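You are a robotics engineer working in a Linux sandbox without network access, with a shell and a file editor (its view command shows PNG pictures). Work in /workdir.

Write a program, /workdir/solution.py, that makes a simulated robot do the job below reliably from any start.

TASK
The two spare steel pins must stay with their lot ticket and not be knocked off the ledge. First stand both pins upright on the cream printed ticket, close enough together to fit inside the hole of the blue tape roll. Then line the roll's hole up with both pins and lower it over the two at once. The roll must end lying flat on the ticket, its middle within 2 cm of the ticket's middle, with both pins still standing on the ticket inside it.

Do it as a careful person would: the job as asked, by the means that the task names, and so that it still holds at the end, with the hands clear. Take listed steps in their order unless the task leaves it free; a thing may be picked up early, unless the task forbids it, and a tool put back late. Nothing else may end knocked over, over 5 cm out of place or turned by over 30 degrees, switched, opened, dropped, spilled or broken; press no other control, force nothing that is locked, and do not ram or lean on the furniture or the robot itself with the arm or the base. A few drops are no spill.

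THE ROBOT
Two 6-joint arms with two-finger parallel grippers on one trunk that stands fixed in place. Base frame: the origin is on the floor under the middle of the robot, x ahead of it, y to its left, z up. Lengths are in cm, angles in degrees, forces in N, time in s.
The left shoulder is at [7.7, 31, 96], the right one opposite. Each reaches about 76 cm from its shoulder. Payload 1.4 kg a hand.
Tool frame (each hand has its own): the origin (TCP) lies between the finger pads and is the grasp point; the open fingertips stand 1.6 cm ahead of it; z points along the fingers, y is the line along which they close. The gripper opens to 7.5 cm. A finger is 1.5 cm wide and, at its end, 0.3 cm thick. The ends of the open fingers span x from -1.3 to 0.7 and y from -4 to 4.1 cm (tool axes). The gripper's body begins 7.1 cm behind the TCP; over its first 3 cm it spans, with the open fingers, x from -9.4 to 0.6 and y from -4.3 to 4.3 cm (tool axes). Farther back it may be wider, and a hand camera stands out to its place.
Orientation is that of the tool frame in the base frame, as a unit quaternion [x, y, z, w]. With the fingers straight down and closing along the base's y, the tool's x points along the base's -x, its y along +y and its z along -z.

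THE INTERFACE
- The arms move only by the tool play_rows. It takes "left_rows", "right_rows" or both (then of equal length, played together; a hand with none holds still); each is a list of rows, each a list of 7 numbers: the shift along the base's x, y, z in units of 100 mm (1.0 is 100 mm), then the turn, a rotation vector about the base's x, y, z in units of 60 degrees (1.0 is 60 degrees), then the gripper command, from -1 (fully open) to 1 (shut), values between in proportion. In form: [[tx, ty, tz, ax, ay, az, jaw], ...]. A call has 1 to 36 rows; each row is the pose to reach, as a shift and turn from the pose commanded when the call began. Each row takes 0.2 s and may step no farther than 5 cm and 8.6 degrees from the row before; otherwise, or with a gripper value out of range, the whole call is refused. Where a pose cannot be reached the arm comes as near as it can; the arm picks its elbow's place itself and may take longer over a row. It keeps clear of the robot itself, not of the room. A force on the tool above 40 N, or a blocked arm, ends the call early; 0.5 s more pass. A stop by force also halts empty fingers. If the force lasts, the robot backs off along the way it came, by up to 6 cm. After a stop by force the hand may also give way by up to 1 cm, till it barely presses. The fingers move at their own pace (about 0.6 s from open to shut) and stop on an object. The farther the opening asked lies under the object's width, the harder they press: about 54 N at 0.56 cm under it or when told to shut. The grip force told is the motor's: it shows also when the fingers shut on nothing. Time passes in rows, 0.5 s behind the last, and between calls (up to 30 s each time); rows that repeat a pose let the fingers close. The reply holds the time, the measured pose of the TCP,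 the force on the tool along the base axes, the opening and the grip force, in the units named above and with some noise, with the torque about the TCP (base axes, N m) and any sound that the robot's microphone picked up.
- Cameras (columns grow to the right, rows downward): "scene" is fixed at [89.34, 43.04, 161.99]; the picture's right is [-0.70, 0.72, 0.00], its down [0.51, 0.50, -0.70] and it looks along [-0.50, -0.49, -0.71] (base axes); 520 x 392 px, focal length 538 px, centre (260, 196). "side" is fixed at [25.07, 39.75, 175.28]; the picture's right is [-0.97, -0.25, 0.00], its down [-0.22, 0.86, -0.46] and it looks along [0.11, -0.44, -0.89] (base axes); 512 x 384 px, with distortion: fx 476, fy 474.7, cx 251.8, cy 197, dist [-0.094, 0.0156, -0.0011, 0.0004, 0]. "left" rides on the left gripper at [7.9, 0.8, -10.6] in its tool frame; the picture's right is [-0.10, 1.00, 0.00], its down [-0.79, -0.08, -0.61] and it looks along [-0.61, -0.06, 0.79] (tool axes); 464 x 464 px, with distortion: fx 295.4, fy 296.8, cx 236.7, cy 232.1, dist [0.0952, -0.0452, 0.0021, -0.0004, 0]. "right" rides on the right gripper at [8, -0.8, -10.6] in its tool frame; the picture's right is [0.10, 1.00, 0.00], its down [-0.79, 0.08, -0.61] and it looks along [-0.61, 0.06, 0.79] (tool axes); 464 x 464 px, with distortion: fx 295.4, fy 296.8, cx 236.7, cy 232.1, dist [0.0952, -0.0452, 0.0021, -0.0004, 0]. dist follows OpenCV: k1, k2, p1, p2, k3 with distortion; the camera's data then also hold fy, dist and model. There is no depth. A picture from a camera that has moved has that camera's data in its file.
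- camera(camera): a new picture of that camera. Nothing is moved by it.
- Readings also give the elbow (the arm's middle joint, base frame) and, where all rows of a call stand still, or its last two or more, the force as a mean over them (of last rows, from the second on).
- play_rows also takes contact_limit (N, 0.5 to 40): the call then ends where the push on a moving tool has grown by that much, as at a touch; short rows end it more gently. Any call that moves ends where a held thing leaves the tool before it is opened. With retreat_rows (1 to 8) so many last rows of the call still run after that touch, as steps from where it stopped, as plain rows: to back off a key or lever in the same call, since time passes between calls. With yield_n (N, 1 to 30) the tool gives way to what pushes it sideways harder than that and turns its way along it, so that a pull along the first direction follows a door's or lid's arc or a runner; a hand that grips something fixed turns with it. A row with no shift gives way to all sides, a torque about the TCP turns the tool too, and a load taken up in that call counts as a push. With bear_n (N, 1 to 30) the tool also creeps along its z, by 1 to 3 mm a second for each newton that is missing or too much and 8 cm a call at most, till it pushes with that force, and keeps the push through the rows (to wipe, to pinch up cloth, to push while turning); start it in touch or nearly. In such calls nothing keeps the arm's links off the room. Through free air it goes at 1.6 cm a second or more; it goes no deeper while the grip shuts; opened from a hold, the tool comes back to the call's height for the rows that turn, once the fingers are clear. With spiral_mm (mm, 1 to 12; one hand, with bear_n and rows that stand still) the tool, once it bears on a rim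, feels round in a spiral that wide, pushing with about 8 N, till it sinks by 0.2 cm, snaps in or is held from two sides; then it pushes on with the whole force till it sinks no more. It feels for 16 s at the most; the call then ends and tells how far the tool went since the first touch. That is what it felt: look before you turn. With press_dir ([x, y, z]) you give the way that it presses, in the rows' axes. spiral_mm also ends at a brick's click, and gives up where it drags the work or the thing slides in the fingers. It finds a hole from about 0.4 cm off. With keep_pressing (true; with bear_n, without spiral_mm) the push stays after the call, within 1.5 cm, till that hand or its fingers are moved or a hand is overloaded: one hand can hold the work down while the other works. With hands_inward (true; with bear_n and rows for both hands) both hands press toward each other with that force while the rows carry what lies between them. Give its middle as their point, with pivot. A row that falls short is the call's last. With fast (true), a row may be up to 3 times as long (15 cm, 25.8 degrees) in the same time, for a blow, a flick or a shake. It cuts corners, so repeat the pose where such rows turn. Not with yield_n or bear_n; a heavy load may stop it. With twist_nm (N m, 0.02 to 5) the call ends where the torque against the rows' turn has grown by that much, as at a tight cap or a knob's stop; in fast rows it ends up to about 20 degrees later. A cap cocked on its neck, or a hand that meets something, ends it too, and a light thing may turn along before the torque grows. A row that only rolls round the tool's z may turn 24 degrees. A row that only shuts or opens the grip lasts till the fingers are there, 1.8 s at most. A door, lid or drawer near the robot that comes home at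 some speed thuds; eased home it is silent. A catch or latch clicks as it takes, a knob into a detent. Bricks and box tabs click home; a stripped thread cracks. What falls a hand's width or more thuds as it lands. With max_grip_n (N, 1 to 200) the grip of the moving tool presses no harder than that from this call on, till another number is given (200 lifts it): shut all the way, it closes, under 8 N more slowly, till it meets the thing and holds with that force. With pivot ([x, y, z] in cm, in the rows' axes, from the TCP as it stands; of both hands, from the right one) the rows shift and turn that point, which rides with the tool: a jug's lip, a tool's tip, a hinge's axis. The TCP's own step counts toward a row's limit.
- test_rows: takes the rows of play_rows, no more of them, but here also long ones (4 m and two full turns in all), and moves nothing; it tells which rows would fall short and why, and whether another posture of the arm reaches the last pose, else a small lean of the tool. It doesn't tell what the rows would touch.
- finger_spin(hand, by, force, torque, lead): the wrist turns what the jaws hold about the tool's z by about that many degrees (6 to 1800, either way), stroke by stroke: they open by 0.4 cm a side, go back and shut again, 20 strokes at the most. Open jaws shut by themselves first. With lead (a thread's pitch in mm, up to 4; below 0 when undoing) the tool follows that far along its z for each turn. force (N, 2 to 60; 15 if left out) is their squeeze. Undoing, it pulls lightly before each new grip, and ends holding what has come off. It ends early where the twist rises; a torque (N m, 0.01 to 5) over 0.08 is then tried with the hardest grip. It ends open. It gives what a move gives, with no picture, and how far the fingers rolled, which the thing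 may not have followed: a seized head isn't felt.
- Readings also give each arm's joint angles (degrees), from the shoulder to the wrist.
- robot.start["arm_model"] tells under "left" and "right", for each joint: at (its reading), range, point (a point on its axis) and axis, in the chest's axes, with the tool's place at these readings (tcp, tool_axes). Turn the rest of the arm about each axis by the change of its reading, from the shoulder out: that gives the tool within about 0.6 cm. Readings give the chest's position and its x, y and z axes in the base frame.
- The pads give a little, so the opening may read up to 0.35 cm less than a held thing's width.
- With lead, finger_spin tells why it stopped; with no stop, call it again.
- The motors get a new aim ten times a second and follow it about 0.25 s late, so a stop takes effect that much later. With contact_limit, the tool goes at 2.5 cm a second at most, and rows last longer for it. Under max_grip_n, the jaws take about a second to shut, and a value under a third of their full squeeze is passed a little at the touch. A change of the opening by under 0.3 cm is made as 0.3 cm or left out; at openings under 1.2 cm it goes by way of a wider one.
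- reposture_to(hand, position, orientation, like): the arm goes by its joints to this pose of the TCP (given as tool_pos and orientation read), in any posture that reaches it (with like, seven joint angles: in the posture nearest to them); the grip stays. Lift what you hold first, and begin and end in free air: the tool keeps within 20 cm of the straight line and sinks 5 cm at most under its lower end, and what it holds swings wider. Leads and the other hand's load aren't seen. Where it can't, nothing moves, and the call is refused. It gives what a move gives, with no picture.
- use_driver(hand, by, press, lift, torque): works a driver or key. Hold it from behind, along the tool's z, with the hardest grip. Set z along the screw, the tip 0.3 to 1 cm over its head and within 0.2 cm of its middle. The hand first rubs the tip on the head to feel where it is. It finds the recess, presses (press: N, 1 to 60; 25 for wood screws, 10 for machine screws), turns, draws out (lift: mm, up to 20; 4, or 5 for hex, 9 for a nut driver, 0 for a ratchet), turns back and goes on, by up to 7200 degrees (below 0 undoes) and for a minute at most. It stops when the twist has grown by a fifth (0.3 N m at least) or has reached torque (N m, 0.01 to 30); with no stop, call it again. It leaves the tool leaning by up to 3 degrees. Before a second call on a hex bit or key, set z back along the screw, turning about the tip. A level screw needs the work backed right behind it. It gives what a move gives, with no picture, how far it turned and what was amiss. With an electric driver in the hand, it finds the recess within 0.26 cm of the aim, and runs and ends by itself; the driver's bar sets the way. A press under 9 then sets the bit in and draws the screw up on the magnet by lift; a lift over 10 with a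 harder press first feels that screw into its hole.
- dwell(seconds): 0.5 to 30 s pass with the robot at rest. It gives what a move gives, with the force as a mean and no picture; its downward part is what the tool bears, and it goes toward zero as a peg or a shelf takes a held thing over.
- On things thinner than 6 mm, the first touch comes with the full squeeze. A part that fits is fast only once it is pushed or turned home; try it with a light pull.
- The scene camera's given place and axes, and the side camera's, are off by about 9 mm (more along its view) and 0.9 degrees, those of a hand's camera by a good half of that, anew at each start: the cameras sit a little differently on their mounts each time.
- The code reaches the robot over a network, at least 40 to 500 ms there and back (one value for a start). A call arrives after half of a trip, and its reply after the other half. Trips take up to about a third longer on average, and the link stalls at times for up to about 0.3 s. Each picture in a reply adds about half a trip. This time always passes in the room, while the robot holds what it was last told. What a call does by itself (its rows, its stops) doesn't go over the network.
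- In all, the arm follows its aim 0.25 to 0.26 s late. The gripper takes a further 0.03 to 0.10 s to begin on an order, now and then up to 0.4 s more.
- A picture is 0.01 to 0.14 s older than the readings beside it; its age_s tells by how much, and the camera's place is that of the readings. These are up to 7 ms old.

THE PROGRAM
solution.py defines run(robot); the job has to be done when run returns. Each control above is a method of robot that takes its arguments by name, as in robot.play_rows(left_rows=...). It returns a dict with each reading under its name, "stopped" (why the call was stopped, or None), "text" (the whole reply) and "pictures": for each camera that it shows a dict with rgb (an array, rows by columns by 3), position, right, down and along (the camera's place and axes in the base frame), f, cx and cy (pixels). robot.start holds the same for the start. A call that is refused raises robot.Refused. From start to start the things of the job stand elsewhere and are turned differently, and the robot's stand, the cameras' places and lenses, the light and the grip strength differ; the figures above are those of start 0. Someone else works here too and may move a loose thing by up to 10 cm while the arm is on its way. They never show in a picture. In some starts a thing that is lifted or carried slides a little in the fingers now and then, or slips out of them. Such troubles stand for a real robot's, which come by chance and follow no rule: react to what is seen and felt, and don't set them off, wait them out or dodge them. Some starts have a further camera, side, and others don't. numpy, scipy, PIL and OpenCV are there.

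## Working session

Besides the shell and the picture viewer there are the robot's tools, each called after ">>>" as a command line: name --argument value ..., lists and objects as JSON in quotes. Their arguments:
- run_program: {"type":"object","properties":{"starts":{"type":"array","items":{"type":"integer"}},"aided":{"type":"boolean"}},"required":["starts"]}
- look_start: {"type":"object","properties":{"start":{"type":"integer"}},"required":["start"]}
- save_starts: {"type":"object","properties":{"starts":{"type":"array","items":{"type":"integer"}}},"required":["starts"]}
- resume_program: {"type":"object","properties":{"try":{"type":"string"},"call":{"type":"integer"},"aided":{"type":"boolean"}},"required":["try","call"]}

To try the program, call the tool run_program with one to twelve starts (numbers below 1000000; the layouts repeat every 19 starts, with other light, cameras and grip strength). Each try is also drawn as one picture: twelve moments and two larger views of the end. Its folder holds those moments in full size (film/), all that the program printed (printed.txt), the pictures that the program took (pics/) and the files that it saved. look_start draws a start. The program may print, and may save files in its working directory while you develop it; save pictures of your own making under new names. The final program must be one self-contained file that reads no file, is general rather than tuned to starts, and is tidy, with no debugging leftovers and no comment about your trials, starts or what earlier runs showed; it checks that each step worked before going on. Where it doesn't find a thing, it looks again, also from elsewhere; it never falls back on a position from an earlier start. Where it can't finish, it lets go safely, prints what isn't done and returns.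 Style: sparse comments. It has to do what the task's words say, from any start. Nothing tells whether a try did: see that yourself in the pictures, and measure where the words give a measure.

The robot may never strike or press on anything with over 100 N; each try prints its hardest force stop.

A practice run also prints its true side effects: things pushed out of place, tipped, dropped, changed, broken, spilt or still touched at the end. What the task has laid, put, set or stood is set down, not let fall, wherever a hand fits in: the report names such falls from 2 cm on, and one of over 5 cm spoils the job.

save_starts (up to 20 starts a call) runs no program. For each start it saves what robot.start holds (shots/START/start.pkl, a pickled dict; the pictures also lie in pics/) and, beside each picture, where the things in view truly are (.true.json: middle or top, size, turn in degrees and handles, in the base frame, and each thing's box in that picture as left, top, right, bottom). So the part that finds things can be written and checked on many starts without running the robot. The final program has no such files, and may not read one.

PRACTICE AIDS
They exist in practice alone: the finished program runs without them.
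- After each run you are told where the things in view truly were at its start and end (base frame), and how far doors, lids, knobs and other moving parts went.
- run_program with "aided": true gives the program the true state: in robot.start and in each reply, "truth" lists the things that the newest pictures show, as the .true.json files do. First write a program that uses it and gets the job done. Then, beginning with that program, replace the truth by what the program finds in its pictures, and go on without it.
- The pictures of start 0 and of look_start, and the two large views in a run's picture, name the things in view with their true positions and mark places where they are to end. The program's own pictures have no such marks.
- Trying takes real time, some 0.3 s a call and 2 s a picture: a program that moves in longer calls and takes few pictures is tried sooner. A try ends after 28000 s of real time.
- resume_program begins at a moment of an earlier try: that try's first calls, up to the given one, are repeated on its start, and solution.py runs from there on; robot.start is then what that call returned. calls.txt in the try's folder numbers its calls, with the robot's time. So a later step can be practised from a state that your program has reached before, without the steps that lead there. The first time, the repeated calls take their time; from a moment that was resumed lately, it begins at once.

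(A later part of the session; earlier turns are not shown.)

```bash
cd /workdir && ls -la . dev view | head -80 && cat dev/arm.py
```

```text
.:
total 40
drwxr-xr-x  8 agent agent 4096 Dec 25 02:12 .
drwxr-xr-x 22 root  root  4096 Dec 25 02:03 ..
drwxr-xr-x  2 agent agent 4096 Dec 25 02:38 dev
drwxr-xr-x  2 agent agent 4096 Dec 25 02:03 pics
drwxr-xr-x 12 agent agent 4096 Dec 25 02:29 runs
drwxr-xr-x 22 agent agent 4096 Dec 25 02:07 shots
-rw-r--r--  1 agent agent 4243 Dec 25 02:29 solution.py
drwxr-xr-x  3 agent agent 4096 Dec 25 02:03 start0
drwxr-xr-x  2 agent agent 4096 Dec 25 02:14 view

dev:
total 112
drwxr-xr-x 2 agent agent 4096 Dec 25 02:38 .
drwxr-xr-x 8 agent agent 4096 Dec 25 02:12 ..
-rw-r--r-- 1 agent agent  959 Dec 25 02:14 an1.py
-rw-r--r-- 1 agent agent  710 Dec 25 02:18 an2.py
-rw-r--r-- 1 agent agent 3183 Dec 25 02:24 arm.py
-rw-r--r-- 1 agent agent 1671 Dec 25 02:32 calf.py
-rw-r--r-- 1 agent agent 1897 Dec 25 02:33 calf2.py
-rw-r--r-- 1 agent agent  808 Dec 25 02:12 camerr.py
-rw-r--r-- 1 agent agent  659 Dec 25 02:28 crop.py
-rw-r--r-- 1 agent agent 2433 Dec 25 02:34 err.py
-rw-r--r-- 1 agent agent 1971 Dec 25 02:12 exp1.py
-rw-r--r-- 1 agent agent 2411 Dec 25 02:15 exp2.py
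-rw-r--r-- 1 agent agent  762 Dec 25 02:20 exp3.py
-rw-r--r-- 1 agent agent 3129 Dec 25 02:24 exp4.py
-rw-r--r-- 1 agent agent  484 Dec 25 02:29 exp5.py
-rw-r--r-- 1 agent agent  608 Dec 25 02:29 fing.py
-rw-r--r-- 1 agent agent 1086 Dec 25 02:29 fing2.py
-rw-r--r-- 1 agent agent  326 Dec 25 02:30 fing3.py
-rw-r--r-- 1 agent agent 1475 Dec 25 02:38 geom.py
-rw-r--r-- 1 agent agent 1511 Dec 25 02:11 kin.py
-rw-r--r-- 1 agent agent  576 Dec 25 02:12 logwrap.py
-rw-r--r-- 1 agent agent  739 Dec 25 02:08 montage.py
-rw-r--r-- 1 agent agent  627 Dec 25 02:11 reach.py
-rw-r--r-- 1 agent agent  599 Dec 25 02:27 sheet.py
-rw-r--r-- 1 agent agent 1587 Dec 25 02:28 tips.py
-rw-r--r-- 1 agent agent 7137 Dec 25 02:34 vis.py
-rw-r--r-- 1 agent agent  704 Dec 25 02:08 zoom.py

view:
total 17904
drwxr-xr-x 2 agent agent    4096 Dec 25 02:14 .
drwxr-xr-x 8 agent agent    4096 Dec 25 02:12 ..
-rw-r--r-- 1 agent agent 4836483 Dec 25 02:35 a.png
-rw-r--r-- 1 agent agent 1379064 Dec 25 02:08 pins.png
-rw-r--r-- 1 agent agent 3239166 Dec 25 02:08 right_a.png
-rw-r--r-- 1 agent agent 3354296 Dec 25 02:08 scene_a.png
-rw-r--r-- 1 agent agent 2395141 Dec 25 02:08 scene_b.png
-rw-r--r-- 1 agent agent 3114139 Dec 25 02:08 side_a.png
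import numpy as np
from scipy.spatial.transform import Rotation as Rot
def rotv(v): return Rot.from_rotvec(v).as_matrix()
def logr(R): return Rot.from_matrix(R).as_rotvec()
def tool_axes(yaw,tilt):
    return rotv([0,0,yaw])@rotv([0,-tilt,0])@np.diag([-1.,1,-1])
LAG=np.radians([.19,.70,.5,.4,.25,.32])
class Arm:
    def __init__(s,robot,side):
        s.robot=robot;s.side=side;start=robot.start
        m=start['arm_model'][side]
        s.use=[i for i,a in enumerate(m['axis']) if np.linalg.norm(a)>.5]
        C=np.array(start['chest axes']).T; c=np.array(start['chest position'])
        s.at=np.radians(m['at'])[s.use]; s.lim=np.radians(m['range'])[s.use]
        s.pt=np.array(m['point'])[s.use]@C.T+c
        s.ax=np.array(m['axis'])[s.use]@C.T; s.ax/=np.linalg.norm(s.ax,axis=1)[:,None]
        s.p0=C@m['tcp']+c; s.R0=Rot.from_matrix(C@np.array(m['tool_axes']).T).as_matrix()
        s.read(start); s.cp,s.cR=s.p,s.R; s.s=np.zeros(6); s.jaw=-1.; s.sigma=np.radians(.3)
    def read(s,r):
        s.r=r;s.p=np.array(r[s.side+'_tool_pos']);s.R=Rot.from_quat(r[s.side+'_orientation']).as_matrix()
        s.q=np.radians(r[s.side+'_joint angles'])[s.use]; s.width=r[s.side+'_width']
    def fk(s,q):
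        R=np.eye(3);t=np.zeros(3);P=[];A=[]
        for Q,p,a in zip(Rot.from_rotvec(s.ax*(q-s.at)[:,None]).as_matrix(),s.pt,s.ax):
            P.append(R@p+t);A.append(R@a)
            t=R@(p-Q@p)+t; R=R@Q
        x=R@s.p0+t;A=np.array(A)
        return x,R@s.R0,np.vstack([np.cross(A,x-np.array(P)).T,20*A.T])
    def ik(s,p,R,q,margin=0.02):
        for i in range(60):
            x,X,J=s.fk(q)
            e=np.r_[p-x,20*logr(R@X.T)]
            if np.linalg.norm(e)<.003:break
            d=J.T@np.linalg.solve(J@J.T+.3*np.eye(6),e)
            d*=min(1,.4/np.abs(d).max())
            q=np.clip(q+d,s.lim[:,0]+margin,s.lim[:,1]-margin)
        return q,np.linalg.norm(e),J
    def move(s,p,R,speed=12,hold=1,ff=1.,sigma=.25,**kw):
        d=np.array(p)-s.p; w=logr(R@s.R.T)
        n=int(np.clip(np.ceil(max(np.linalg.norm(d)/speed/.2*1.5,np.degrees(np.linalg.norm(w))/4)),2,34))
        t=np.arange(1,n+1)/n; t=t*t*(3-2*t)
        q,_,J=s.ik(s.p,s.R,s.q)
        bias=np.r_[s.cp-s.p,20*logr(s.cR@s.R.T)]-ff*J@(LAG*s.s)
        rows=[];st=s.s.copy()
        for u in t:
            x,X=s.p+d*u,rotv(w*u)@s.R
            qn,_,J=s.ik(x,X,q); dq=qn-q;q=qn
            st+=(np.sign(dq)-st)*(1-np.exp(-abs(dq)/np.radians(sigma)))
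            o=bias*np.exp(-np.linalg.norm(d)*u/15)+ff*J@(LAG*st)
            x,X=x+o[:3],rotv(o[3:]/20)@X
            rows.append([float(v) for v in [*((x-s.cp)/10),*(np.degrees(logr(X@s.cR.T))/60),s.jaw]])
        s.read(s.robot.play_rows(**{s.side+'_rows':rows+rows[-1:]*hold},**kw))
        s.cp,s.cR,s.s=x,X,st
        if s.r['stopped']: s.cp,s.cR=s.p,s.R;print(s.r['stopped'])
        return s.p-p
    def settle(s,p,R,tol=.12,tries=4,**kw):
        for i in range(tries):
            if np.linalg.norm(s.p-p)<tol:break
            s.move(p,R,sigma=1.5,**kw)
        return s.p-p
    def grip(s,width,**kw):
        s.jaw=float(np.clip(1-width/3.75,-1,1))
        s.read(s.robot.play_rows(**{s.side+'_rows':[[0,0,0,0,0,0,s.jaw]]*2},**kw))
```

```bash
cd /workdir && cat dev/vis.py && cat dev/calf.py
```

```text
import numpy as np, cv2
from scipy.spatial.transform import Rotation as Rot
def rotv(v): return Rot.from_rotvec(v).as_matrix()
def logr(R): return Rot.from_matrix(R).as_rotvec()
def unit(v): return v/np.linalg.norm(v,axis=-1,keepdims=True)
UP=np.array([0,0,1.])
BRIGHT,DARK,WARM,COLD,ANY=(1,0),(-1,0),(0,1),(0,-1),(0,0)
class Picture:
    def __init__(s,shot):
        s.rgb=shot['rgb']; s.size=np.array(s.rgb.shape[1::-1])
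        s.focal=np.array([shot['f'],shot.get('fy',shot['f'])]); s.centre=np.array([shot['cx'],shot['cy']])
        s.dist=np.zeros(5) if shot.get('dist') is None else np.array(shot['dist'],float)
        s.eye=np.array(shot['position'],float)
        s.axes=Rot.from_matrix(np.array([shot['right'],shot['down'],shot['along']])).as_matrix()
        im=cv2.GaussianBlur(s.rgb.astype(np.float32),(0,0),.7)
        s.im=np.dstack([im.mean(2),(im[...,0]-im[...,2])/(im[...,0]+im[...,2]+20)])
        s.hidden=np.zeros(s.rgb.shape[:2],np.uint8)
    def pixels(s,P):
        z=np.maximum(P[...,2],.5); x,y=P[...,0]/z,P[...,1]/z
        r2=np.minimum(x*x+y*y,1.6); k1,k2,p1,p2,k3=s.dist
        k=1+r2*(k1+r2*(k2+r2*k3))
        return np.stack([x*k+2*p1*x*y+p2*(r2+2*x*x),y*k+p1*(r2+2*y*y)+2*p2*x*y],-1)*s.focal+s.centre
    def project(s,P): return s.pixels((P-s.eye)@s.axes.T)
    def sample(s,uv,im=None):
        im=s.im if im is None else im
        m=uv.reshape(len(uv),-1,2).astype(np.float32)
        return cv2.remap(im,m,None,cv2.INTER_LINEAR,borderMode=cv2.BORDER_REPLICATE).reshape(uv.shape[:-1]+im.shape[2:])
    def shows(s,uv,mask=None):
        ij=np.clip(np.round(uv),0,s.size-1).astype(int)
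        return (uv>2).all(-1)&(uv<s.size-3).all(-1)&((s.hidden if mask is None else mask)[ij[...,1],ij[...,0]]==0)
    def edges(s,uv,n,kind,reach):
        t=np.arange(-reach-1.5,reach+1.6,.5); along=n[:,::-1]*[1,-1]
        prof=s.sample(uv[:,None,None]+t[None,:,None,None]*n[:,None,None]+np.array([-1,0,1.])[None,None,:,None]*along[:,None,None]).mean(2)
        d=prof[:,4:]-prof[:,:-4]; t=t[2:-2]
        d[...,0]/=prof[...,0].mean(1,keepdims=True)+15; d[...,1]*=3
        g=(d*kind[:,None]).sum(-1)
        g=np.where(kind[:,1:]==0,np.maximum(g,.6*np.linalg.norm(d*[1,.5],axis=-1)),g)
        peak=(g[:,1:-1]>=g[:,:-2])&(g[:,1:-1]>g[:,2:])
        k=np.argmax(peak*np.sqrt(np.maximum(g[:,1:-1],0))*np.exp(-.5*(t[1:-1]/reach)**2),1)+1
        i=np.arange(len(k)); a,b,c=g[i,k-1],g[i,k],g[i,k+1]
        off=t[k]+.25*np.clip((a-c)/np.minimum(a-2*b+c,-1e-6),-1,1)
        return off,np.clip((b-.025)/.06,0,1)*peak[i,k-1]
def line(a,b,n,kind):
    a,b=np.array(a,float),np.array(b,float); t=(np.arange(n)+.5)[:,None]/n
    return np.c_[a+t*(b-a),np.tile([*unit(b-a),*kind],(n,1))]
def arc(r,z,a,b,n,kind):
    t=np.radians(a+(b-a)*(np.arange(n)+.5)/n); c,s,o=np.cos(t),np.sin(t),np.ones(n)
    return np.c_[r*c,r*s,z*o,-s,c,0*o,kind[0]*o,kind[1]*o]
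def flanks(r0,z0,r1,z1,n,kind,eye):
    c=np.clip((r0+(r1-r0)/(z1-z0)*(eye[1]-z0))/eye[0],-.9,.9); s=np.sqrt(1-c*c)
    return np.r_[line((r0*c,r0*s,z0),(r1*c,r1*s,z1),n,kind),line((r1*c,-r1*s,z1),(r0*c,-r0*s,z0),n,kind)]
def facing(base,axis,eye):
    d=eye-base; h=d@axis; x=d-h*axis; r=np.linalg.norm(x); x=x/r
    return np.array([x,np.cross(axis,x),axis]),(r,h)
def placed(c,base,frame): return np.c_[c[:,:3]@frame+base,c[:,3:6]@frame,c[:,6:]]
PIN=dict(r=.99,h=1.2,neck=1.4,rs=.495,sh=4.0,rt=.3,top=4.5)
def pin_outline(base,axis,eye,G=PIN):
    F,e=facing(base,axis,eye)
    return placed(np.r_[arc(G['r'],0,-80,80,12,BRIGHT),flanks(G['r'],0,G['r'],G['h'],5,BRIGHT,e),arc(G['r'],G['h'],-80,80,12,DARK),
        arc(G['r'],G['h'],95,135,3,ANY),arc(G['r'],G['h'],-135,-95,3,ANY),arc(G['rs'],G['neck'],-70,70,6,BRIGHT),
        flanks(G['rs'],G['neck']+.1,G['rs'],G['sh'],12,BRIGHT,e),flanks(G['rs'],G['sh'],G['rt'],G['top'],2,BRIGHT,e),
        arc(G['rt'],G['top'],-60,60,4,DARK),arc(G['rt'],G['top'],120,240,4,ANY)],base,F)
ROLL=dict(r=5.6,core=4.1,h=2.5)
def roll_outline(base,axis,eye,G=ROLL):
    F,e=facing(base,axis,eye); a=np.degrees(np.arccos(min(G['r']/e[0],.95)))
    return placed(np.r_[arc(G['r'],0,-a+3,a-3,30,WARM),arc(G['r'],G['h'],a+3,357-a,40,WARM),arc(G['r'],G['h'],-a+5,a-5,20,DARK),
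        arc(G['core'],G['h'],0,360,60,COLD),flanks(G['r'],.1,G['r'],G['h']-.1,4,WARM,e)],base,F)
def ticket_outline(mid,yaw):
    c=np.array([[6,-3.75,0],[6,3.75,0],[-6,3.75,0],[-6,-3.75,0]])
    return placed(np.vstack([line(c[i],c[(i+1)%4],(18,28)[i%2],COLD) for i in range(4)]),mid,rotv([0,0,yaw]).T)
FING=None
def finger_outline(width,G=None):
    y=width/2
    P=[(.5,y+2.07,-4.3),(.5,y+.75,-1.15),(.5,y+.267,1.55),(.5,y+.024,1.55),(-.61,y+.024,1.67),(-2.06,y+.024,0),(-3.43,y+.024,-2.2)]
    c=np.vstack([line(a,b,n,BRIGHT) for a,b,n in zip(P,P[1:],(8,12,3,3,8,8))])
    return np.r_[c,c*[1,-1,1,-1,1,-1,1,1]]
def hide_fingers(pic,eye,axes,width,grow=5):
    for sg in (1,-1):
        for part in ([(.5,.25,1.55),(-.7,.25,1.55),(.5,.65,-1.4),(-3.4,.6,-1.4)],[(.5,.65,-1.4),(-3.4,.6,-1.4),(.5,2.4,-5.8),(-9,2.4,-5.8)]):
            P=np.array(part); P=np.r_[P,P*[1,0,1]]; P[:,1]=sg*(P[:,1]+width/2)
            cv2.fillConvexPoly(pic.hidden,cv2.convexHull(pic.pixels((P-eye)@axes.T).round().astype(np.int32)),1)
    pic.hidden[345:]=1
    pic.hidden=cv2.dilate(pic.hidden,np.ones((grow,grow),np.uint8))
def fit(pic,model,x0,cov,reaches=(6,4,3,2,2),start=None,noise=1.,mask=None):
    """model(x) gives outline rows in camera axes."""
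    x=np.array(x0 if start is None else start,float); info=np.linalg.inv(cov); h=np.sqrt(np.minimum(np.diag(cov),1))*1e-3
    for reach in reaches:
        c=model(x); uv=pic.pixels(c[:,:3]); t=unit(pic.pixels(c[:,:3]+.01*c[:,3:6])-uv); n=t[:,::-1]*[-1,1]
        off,w=pic.edges(uv,n,c[:,6:],reach); seen=pic.shows(uv,mask); w=w*seen
        J=np.stack([((pic.pixels(model(x+d)[:,:3])-uv)*n).sum(1)/d.sum() for d in np.diag(h)],1)
        dx=np.zeros(len(x))
        for k in (1,.6,.4,.3):
            W=w/(1+((off-J@dx)/(k*reach))**2)**2/noise**2
            H=J.T@(J*W[:,None])+info
            dx=np.linalg.solve(H,J.T@(W*off)+info@(x0-x))
        x=x+dx
    res=off-J@dx
    good=w*(abs(res)<1.)
    pic.last=(uv,n,off,w,res,seen)
    return x,np.linalg.inv(H),good.sum()/max(seen.sum(),1),seen.mean()
def to_cam(c,eye,axes): return np.c_[(c[:,:3]-eye)@axes.T,c[:,3:6]@axes.T,c[:,6:]]
def contrast(pic,c,shifts,gap):
    """mean clipped contrast across an outline (camera axes) for many shifts"""
    P=c[:,:3]+shifts[:,None]
    uv=pic.pixels(P); t=unit(pic.pixels(P+.01*c[:,3:6])-uv); n=t[...,::-1]*[-1,1]
    a,b=pic.sample(uv+gap*n),pic.sample(uv-gap*n)
    d=a-b; d[...,0]/=(a[...,0]+b[...,0])/2+15; d[...,1]*=3
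    return (np.clip((d*c[:,6:]).sum(-1),-.3,.3)*pic.shows(uv)).mean(1)/.3
def grid(*ax): return np.stack(np.meshgrid(*ax,indexing='ij'),-1).reshape(-1,len(ax))
def draw(pic,scale=2):
    im=cv2.resize(pic.rgb,None,fx=scale,fy=scale,interpolation=cv2.INTER_CUBIC).copy()
    uv,n,off,w,res,seen=pic.last
    for p,ww,r,s in zip(uv,w,res,seen):
        if s: cv2.circle(im,tuple(np.round((p+.5)*scale-.5).astype(int).tolist()),1,(0,255,0) if ww>.3 and abs(r)<1 else (255,0,0),-1)
    return im
import sys;sys.path.insert(0,'dev')
from vis import *
import pickle
np.set_printoptions(precision=2,suppress=True,linewidth=200,floatmode='fixed',sign=' ')
def shots(run):
    last=None
    for n,k,r in pickle.load(open(f'runs/{run}/log.pkl','rb')):
        if 'left_tool_pos' in r:last=r
        if n=='camera':
            side,p=list(r['pictures'].items())[0]
            if side in('left','right'):
                pic=Picture(p);pic.side=side;pic.tag=r.get('tag','');pic.truth=r.get('truth')
                T=Rot.from_quat(last[side+'_orientation']).as_matrix();t=np.array(last[side+'_tool_pos'])
                pic.T,pic.t,pic.width,pic.q=T,t,last[side+'_width'],last[side+'_joint angles']
                pic.meye=T.T@(pic.eye-t);pic.maxes=pic.axes@T
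                yield pic
def calib(pic,G=FING):
    c=finger_outline(pic.width,G)
    sh=grid(np.arange(-1.3,1.31,.1),np.arange(-1.3,1.31,.1),np.arange(-2.4,2.5,.3))
    sc=contrast(pic,to_cam(c,pic.meye,pic.maxes),sh,2.)
    s0=sh[np.argmax(sc)]
    model=lambda x:to_cam(c,pic.meye+x[:3],pic.maxes@rotv(x[3:]))
    return fit(pic,model,np.zeros(6),np.diag(np.r_[[.6]*3,[.006]*3]**2),start=np.r_[-s0@pic.maxes,0,0,0],reaches=(4,3,2,2))
if __name__=='__main__':
    T=[]
    for run in ['005_start0','005_start1','005_start2','005_start3']:
        for pic in shots(run):
            if pic.tag in('pin hover','tape hover'):
                x,C,q,s=calib(pic)
                print(run,pic.side,pic.tag,pic.meye,x[:3],np.degrees(x[3:]),'%.2f'%q)
                if len(T)<8: T.append(draw(pic,3)[540:900,240:1140])
    cv2.imwrite('view/a.png',np.vstack([np.hstack(T[i:i+2]) for i in range(0,8,2)])[...,::-1])
```

```bash
cd /workdir && cat dev/exp4.py dev/logwrap.py dev/err.py dev/geom.py; cat shots/0/pics/000_scene.true.json; cat shots/0/pics/000_scene.json
```

```text
ZL=75.5
def run(robot):
    np.set_printoptions(precision=2,suppress=True,linewidth=200,floatmode='fixed',sign=' ')
    arms={s:Arm(robot,s) for s in ('left','right')}
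    def snap(a,tag):
        r=robot.camera(camera=a.side); r['tag']=tag; return r
    def truth():
        T=robot.camera(camera='scene')['truth']
        return T
    T=robot.start['truth']
    get=lambda T,n:[np.array(t['centre'][:2]) for t in T if n in t['name']]
    ticket=get(T,'ticket')[0]
    def rad(a,xy): return np.linalg.norm(xy-a.pt[0][:2])
    def head(a,xy): d=xy-a.pt[0][:2]; return np.arctan2(d[1],d[0])
    def tilt(r): return np.radians(np.clip((r+4-49)/.4,15,36))
    def park(a):
        a.move(a.p+[0,0,max(0,88-a.p[2])],a.R)
        sg=1 if a.side=='left' else -1
        a.move(np.array([30,sg*38,97.]),tool_axes(0,.2),speed=25)
    def transfer(a,src,dst,kind):
        th=tilt(max(rad(a,src),rad(a,dst)))
        print(kind,a.side,src,dst,'tilt',np.degrees(th))
        h=3.3 if kind=='pin' else 2.2
        def frame(xy):
            y=head(a,xy);u=np.array([np.cos(y),np.sin(y),0]);v=np.array([-u[1],u[0],0])
            off=0 if kind=='pin' else 4.7*(1 if a.side=='right' else -1)
            return np.r_[xy,ZL]+v*off,tool_axes(y,th),u
        up=np.array([0,0,1.])
        a.grip(7.5)
        p,R,u=frame(src)
        a.move(p-4*u+11*up,R,speed=20); r=snap(a,kind+' hover')
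        c=get(r['truth'],kind)
        if c:
            src=min(c,key=lambda x:np.linalg.norm(x-src)); p,R,u=frame(src)
        a.grip(5 if kind=='pin' else 4.5)
        a.move(p+7*up,R); snap(a,kind+' above')
        a.move(p+h*up,R,speed=5); print(a.settle(p+h*up,R)); snap(a,kind+' at')
        z0=a.p[2]-ZL
        a.grip(0,max_grip_n=30 if kind=='pin' else 25); print('width',a.width,a.r[a.side+'_gripper_force'],a.p-p,a.r['stopped']); snap(a,kind+' shut')
        a.move(p+(h+6.5)*up,R,speed=6); snap(a,kind+' lifted')
        p,R,u=frame(dst)
        a.move(p+(h+6.5)*up,R); print('width',a.width,a.settle(p+(h+6.5)*up,R)); snap(a,kind+' over')
        a.move(p+(h+3)*up,R,speed=4); print(a.settle(p+(h+3)*up,R)); snap(a,kind+' lower')
        a.move(p+(z0+.1)*up,R,speed=3); print(a.settle(p+(z0+.1)*up,R,tries=1),a.r[a.side+'_force']); snap(a,kind+' down')
        a.grip(a.width+1); snap(a,kind+' open')
        a.move(p+8*up,R,speed=5); a.grip(7.5)
        a.move(p-4*u+11*up,R); snap(a,kind+' after')
    def job(src,dst,kind):
        a=min(arms.values(),key=lambda a:max(rad(a,src),rad(a,dst)))
        if max(rad(a,src),rad(a,dst))<61:
            transfer(a,src,dst,kind); park(a)
        else:
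            a=min(arms.values(),key=lambda a:rad(a,src)); b=min(arms.values(),key=lambda a:rad(a,dst))
            mid=np.array([47.,-2])
            transfer(a,src,mid,kind); park(a); transfer(b,mid,dst,kind); park(b)
    for a in arms.values(): park(a)
    a=min(arms.values(),key=lambda a:rad(a,ticket)); y=head(a,ticket); u=np.array([np.cos(y),np.sin(y)])
    pins=sorted(get(T,'pin'),key=lambda p:np.linalg.norm(p-ticket))
    job(pins[0],ticket-1.6*u,'pin'); job(pins[1],ticket+1.6*u,'pin')
    job(get(truth(),'tape')[0],ticket,'tape')


import pickle as _pickle
class _Logged:
    def __init__(self, robot):
        self._r = robot; self.start = robot.start; self.Refused = robot.Refused
        self.log = [('start', {}, robot.start)]
    def __getattr__(self, name):
        f = getattr(self._r, name)
        def call(*a, **k):
            out = f(*a, **k)
            self.log.append((name, k, out))
            return out
        return call
_run = run
def run(robot):
    r = _Logged(robot)
    try:
        _run(r)
    finally:
        with open('log.pkl', 'wb') as f:
            _pickle.dump(r.log, f)
import sys;sys.path.insert(0,'dev')
from calf import *
def prep(run):
    cal={};out=[]
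    for pic in shots(run):
        if pic.side not in cal:
            x=calib(pic)[0];cal[pic.side]=(pic.meye,pic.maxes,pic.meye+x[:3],pic.maxes@rotv(x[3:]))
        e0,A0,e,A=cal[pic.side]
        pic.T=pic.axes.T@A0; pic.t=pic.eye-pic.T@e0; pic.meye,pic.maxes=e,A
        hide_fingers(pic,e,A,pic.width); out.append(pic)
    return out
def campose(pic,x):
    T=rotv(x[3:6])@pic.T
    return pic.t+x[:3]+T@pic.meye,pic.maxes@T.T
def truth_outline(pic,eye,names,PG=PIN,RG=ROLL):
    cs=[]
    for t in pic.truth:
        b=np.r_[t['centre'][:2],t['foot_top_z'][0]]
        if t['tilt']>1 or b[2]>75.7: continue
        if 'ticket' in t['name'] and 'ticket' in names: cs.append(ticket_outline(b+[0,0,.08],np.radians(t['yaw'])))
        if 'pin' in t['name'] and 'pin' in names: cs.append(pin_outline(b,UP,eye,PG))
        if 'tape' in t['name'] and 'roll' in names: cs.append(roll_outline(b,UP,eye,RG))
    return np.vstack(cs) if cs else None
def solve(pic,names=('ticket','roll','pin'),x0=None):
    def model(x):
        e,A=campose(pic,x);return to_cam(truth_outline(pic,e,names),e,A)
    cov=np.diag(np.r_[[1.]*3,[.06]*3]**2)
    best=None
    sh=grid(*[np.arange(-2,2.1,.15)]*2,[0.])
    for w in ([np.zeros(3)] if x0 is None else [x0[3:]])+[np.array(v)*.045 for v in [(1,0,0),(-1,0,0),(0,1,0),(0,-1,0),(0,0,1),(0,0,-1)]]:
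        x=np.r_[0,0,0,w];e,A=campose(pic,x)
        sc=contrast(pic,model(x)[::2],sh@A.T,3.);x[:3]=-sh[np.argmax(sc)]
        r=fit(pic,model,np.zeros(6),cov,start=x,reaches=(10,8,6,4,3,2,2))
        if best is None or r[2]>best[2]: best=r;last=pic.last
        if r[2]>.85:break
    pic.last=last
    return best
if __name__=='__main__':
    T=[]
    for run in sys.argv[1:]:
        x=None
        for i,pic in enumerate(prep(run)):
            if pic.tag.split()[-1] in ('shut','open','lifted','at') or truth_outline(pic,pic.eye,('ticket','roll')) is None: continue
            x,C,q,s=solve(pic,x0=x)
            sd=np.sqrt(np.diag(C))
            if q>.6 and sd[3:].max()<.01: print(run[-1],i,pic.side[0],'%-10s'%pic.tag,pic.t.round(),'t',x[:3],'w',np.degrees(x[3:]),'sd',sd[:3].max().round(2),np.degrees(sd[3:]).max().round(2),'q %.2f'%q)
            T.append(draw(pic,1)[:350])
    T=T[:20]+[T[0]*0]*(20-len(T))
    cv2.imwrite('view/a.png',np.vstack([np.hstack(T[i:i+4]) for i in range(0,20,4)])[...,::-1])
import sys;sys.path.insert(0,'dev')
from err import *
PK=['r','h','neck','rs','sh','rt','top'];RK=['r','core','h']
res={'pin':[],'roll':[]}
for run in ['005_start0','005_start1','005_start2','005_start3']:
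    x=None
    for i,pic in enumerate(prep(run)):
        if pic.tag.split()[-1] not in ('hover','above','after') or truth_outline(pic,pic.eye,('ticket',)) is None: continue
        x,C,q,s=solve(pic,x0=x)
        if q<.75: continue
        tr=pic.truth
        tk=[t for t in tr if 'ticket' in t['name']][0]
        for t in tr:
            if 'ticket' in t['name'] or t['tilt']>1: continue
            kind='pin' if 'pin' in t['name'] else 'roll'
            b=np.r_[t['centre'][:2],t['foot_top_z'][0]]
            if b[2]>75.7 or np.linalg.norm(b-pic.eye)>(24 if kind=='pin' else 32) or (kind=='pin' and 'tape' in pic.tag): continue
            K,G,f=(PK,PIN,pin_outline) if kind=='pin' else (RK,ROLL,roll_outline)
            def model(v):
                e,A=campose(pic,v[:6])
                return to_cam(np.r_[ticket_outline(np.r_[tk['centre'][:2],75.58],np.radians(tk['yaw'])+v[8]),f(b+[v[6],v[7],0],UP,e,dict(zip(K,v[9:])))],e,A)
            v0=np.r_[x,0,0,0,[G[k] for k in K]]
            v,C,q,s=fit(pic,model,v0,np.diag(np.r_[[.5]*3,[.03]*3,.05,.05,.006,[.2]*len(K)]**2),reaches=(3,3,2,2))
            if s>.8 and q>.8: res[kind].append(v[9:]);print(run,i,kind,np.round(v[9:],2),'%.2f'%q)
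for k,v in res.items(): print(k,np.median(v,0).round(3).tolist())
{"time_s": 0.0, "things": [{"name": "spare jack pin", "centre": [43.1, 14.2, 77.7], "size": [2.0, 2.0, 4.5], "yaw": 0.0, "tilt": 0, "foot_top_z": [75.5, 80.0], "box": [322, 303, 333, 323]}, {"name": "lot ticket", "centre": [48.2, 2.7, 75.5], "size": [12.0, 7.5, 0.1], "yaw": 26.0, "tilt": 0, "foot_top_z": [75.5, 75.6], "box": [233, 269, 291, 330]}, {"name": "spare jack pin", "centre": [45.5, -11.9, 77.7], "size": [2.0, 2.0, 4.5], "yaw": 63.0, "tilt": 0, "foot_top_z": [75.5, 80.0], "box": [216, 233, 226, 252]}, {"name": "masking tape", "centre": [60.9, -18.9, 76.7], "size": [11.2, 11.2, 2.5], "yaw": 70.0, "tilt": 0, "foot_top_z": [75.5, 78.0], "box": [108, 242, 168, 296]}]}{"position": [89.34, 43.04, 161.99], "right": [-0.6987, 0.7154, 0.0], "down": [0.5088, 0.4969, -0.703], "along": [-0.5029, -0.4912, -0.7112], "f": 538.5, "cx": 260.0, "cy": 196.0, "age_s": 0.041}
```

View /workdir/start0/pics/000_scene.png

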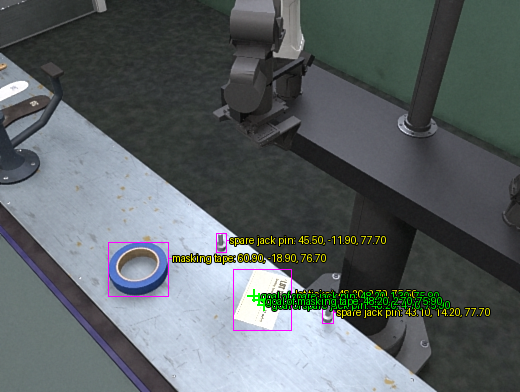

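```bash
cd /workdir && cat dev/sheet.py dev/montage.py dev/crop.py; ls runs runs/005_start0; python dev/sheet.py 005_start0 0 20
```

```text
import pickle,sys,numpy as np
from PIL import Image,ImageDraw
run=sys.argv[1]; a,b=int(sys.argv[2]),int(sys.argv[3]); cols=int(sys.argv[4]) if len(sys.argv)>4 else 5
log=pickle.load(open(f'runs/{run}/log.pkl','rb'))
ims=[(r.get('tag',''),list(r['pictures'].values())[0]['rgb']) for n,k,r in log if n=='camera'][a:b]
W=380;H=290
S=Image.new('RGB',(W*cols,H*((len(ims)+cols-1)//cols)))
for i,(t,im) in enumerate(ims):
    im=Image.fromarray(im[:354]).resize((W,H),Image.LANCZOS); ImageDraw.Draw(im).text((3,3),f'{a+i} {t}',fill=(255,0,0))
    S.paste(im,((i%cols)*W,(i//cols)*H))
S.save('view/a.png')
import pickle,sys,numpy as np
from PIL import Image
def sheet(cam,ids,out,cols=4,scale=1.0):
    ims=[]
    for i in ids:
        s=pickle.load(open(f'shots/{i}/start.pkl','rb'))
        if cam in s['pictures']:
            ims.append(Image.fromarray(s['pictures'][cam]['rgb']))
    w,h=ims[0].size; w=int(w*scale);h=int(h*scale)
    rows=(len(ims)+cols-1)//cols
    S=Image.new('RGB',(w*cols,h*rows))
    for k,im in enumerate(ims): S.paste(im.resize((w,h),Image.LANCZOS),((k%cols)*w,(k//cols)*h))
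    S.save(out)
if __name__=='__main__':
    sheet('scene',range(0,12),'view/scene_a.png')
    sheet('scene',range(12,20),'view/scene_b.png')
    sheet('right',range(0,12),'view/right_a.png')
    sheet('side',range(0,12),'view/side_a.png')
import pickle,sys,numpy as np,cv2
def pics(run): return [r for n,k,r in pickle.load(open(f'runs/{run}/log.pkl','rb')) if n=='camera']
if __name__=='__main__':
    P=pics('005_start2');Q=pics('005_start1')
    T=[]
    for r,(x,y) in [(P[13],(254,175)),(P[1],(260,140)),(P[3],(244,215)),(P[17],(246,175)),(Q[1],(236,130)),(Q[2],(236,200)),(Q[3],(236,200)),(Q[7],(236,200))]:
        im=list(r['pictures'].values())[0]['rgb'][y-80:y+80,x-45:x+45]
        im=(255*(im/255.)**.75).astype(np.uint8)
        T.append(cv2.resize(im,None,fx=5,fy=5,interpolation=cv2.INTER_CUBIC))
    cv2.imwrite('view/a.png',np.vstack([np.hstack(T[:4]),np.hstack(T[4:])])[...,::-1])
runs:
002_start0
003_start0
003_start1
004_start1
004_start2
005_start0
005_start1
005_start2
005_start3
006_start1

runs/005_start0:
calls.txt
film
film.png
log.pkl
pics
printed.txt
solution.py
```

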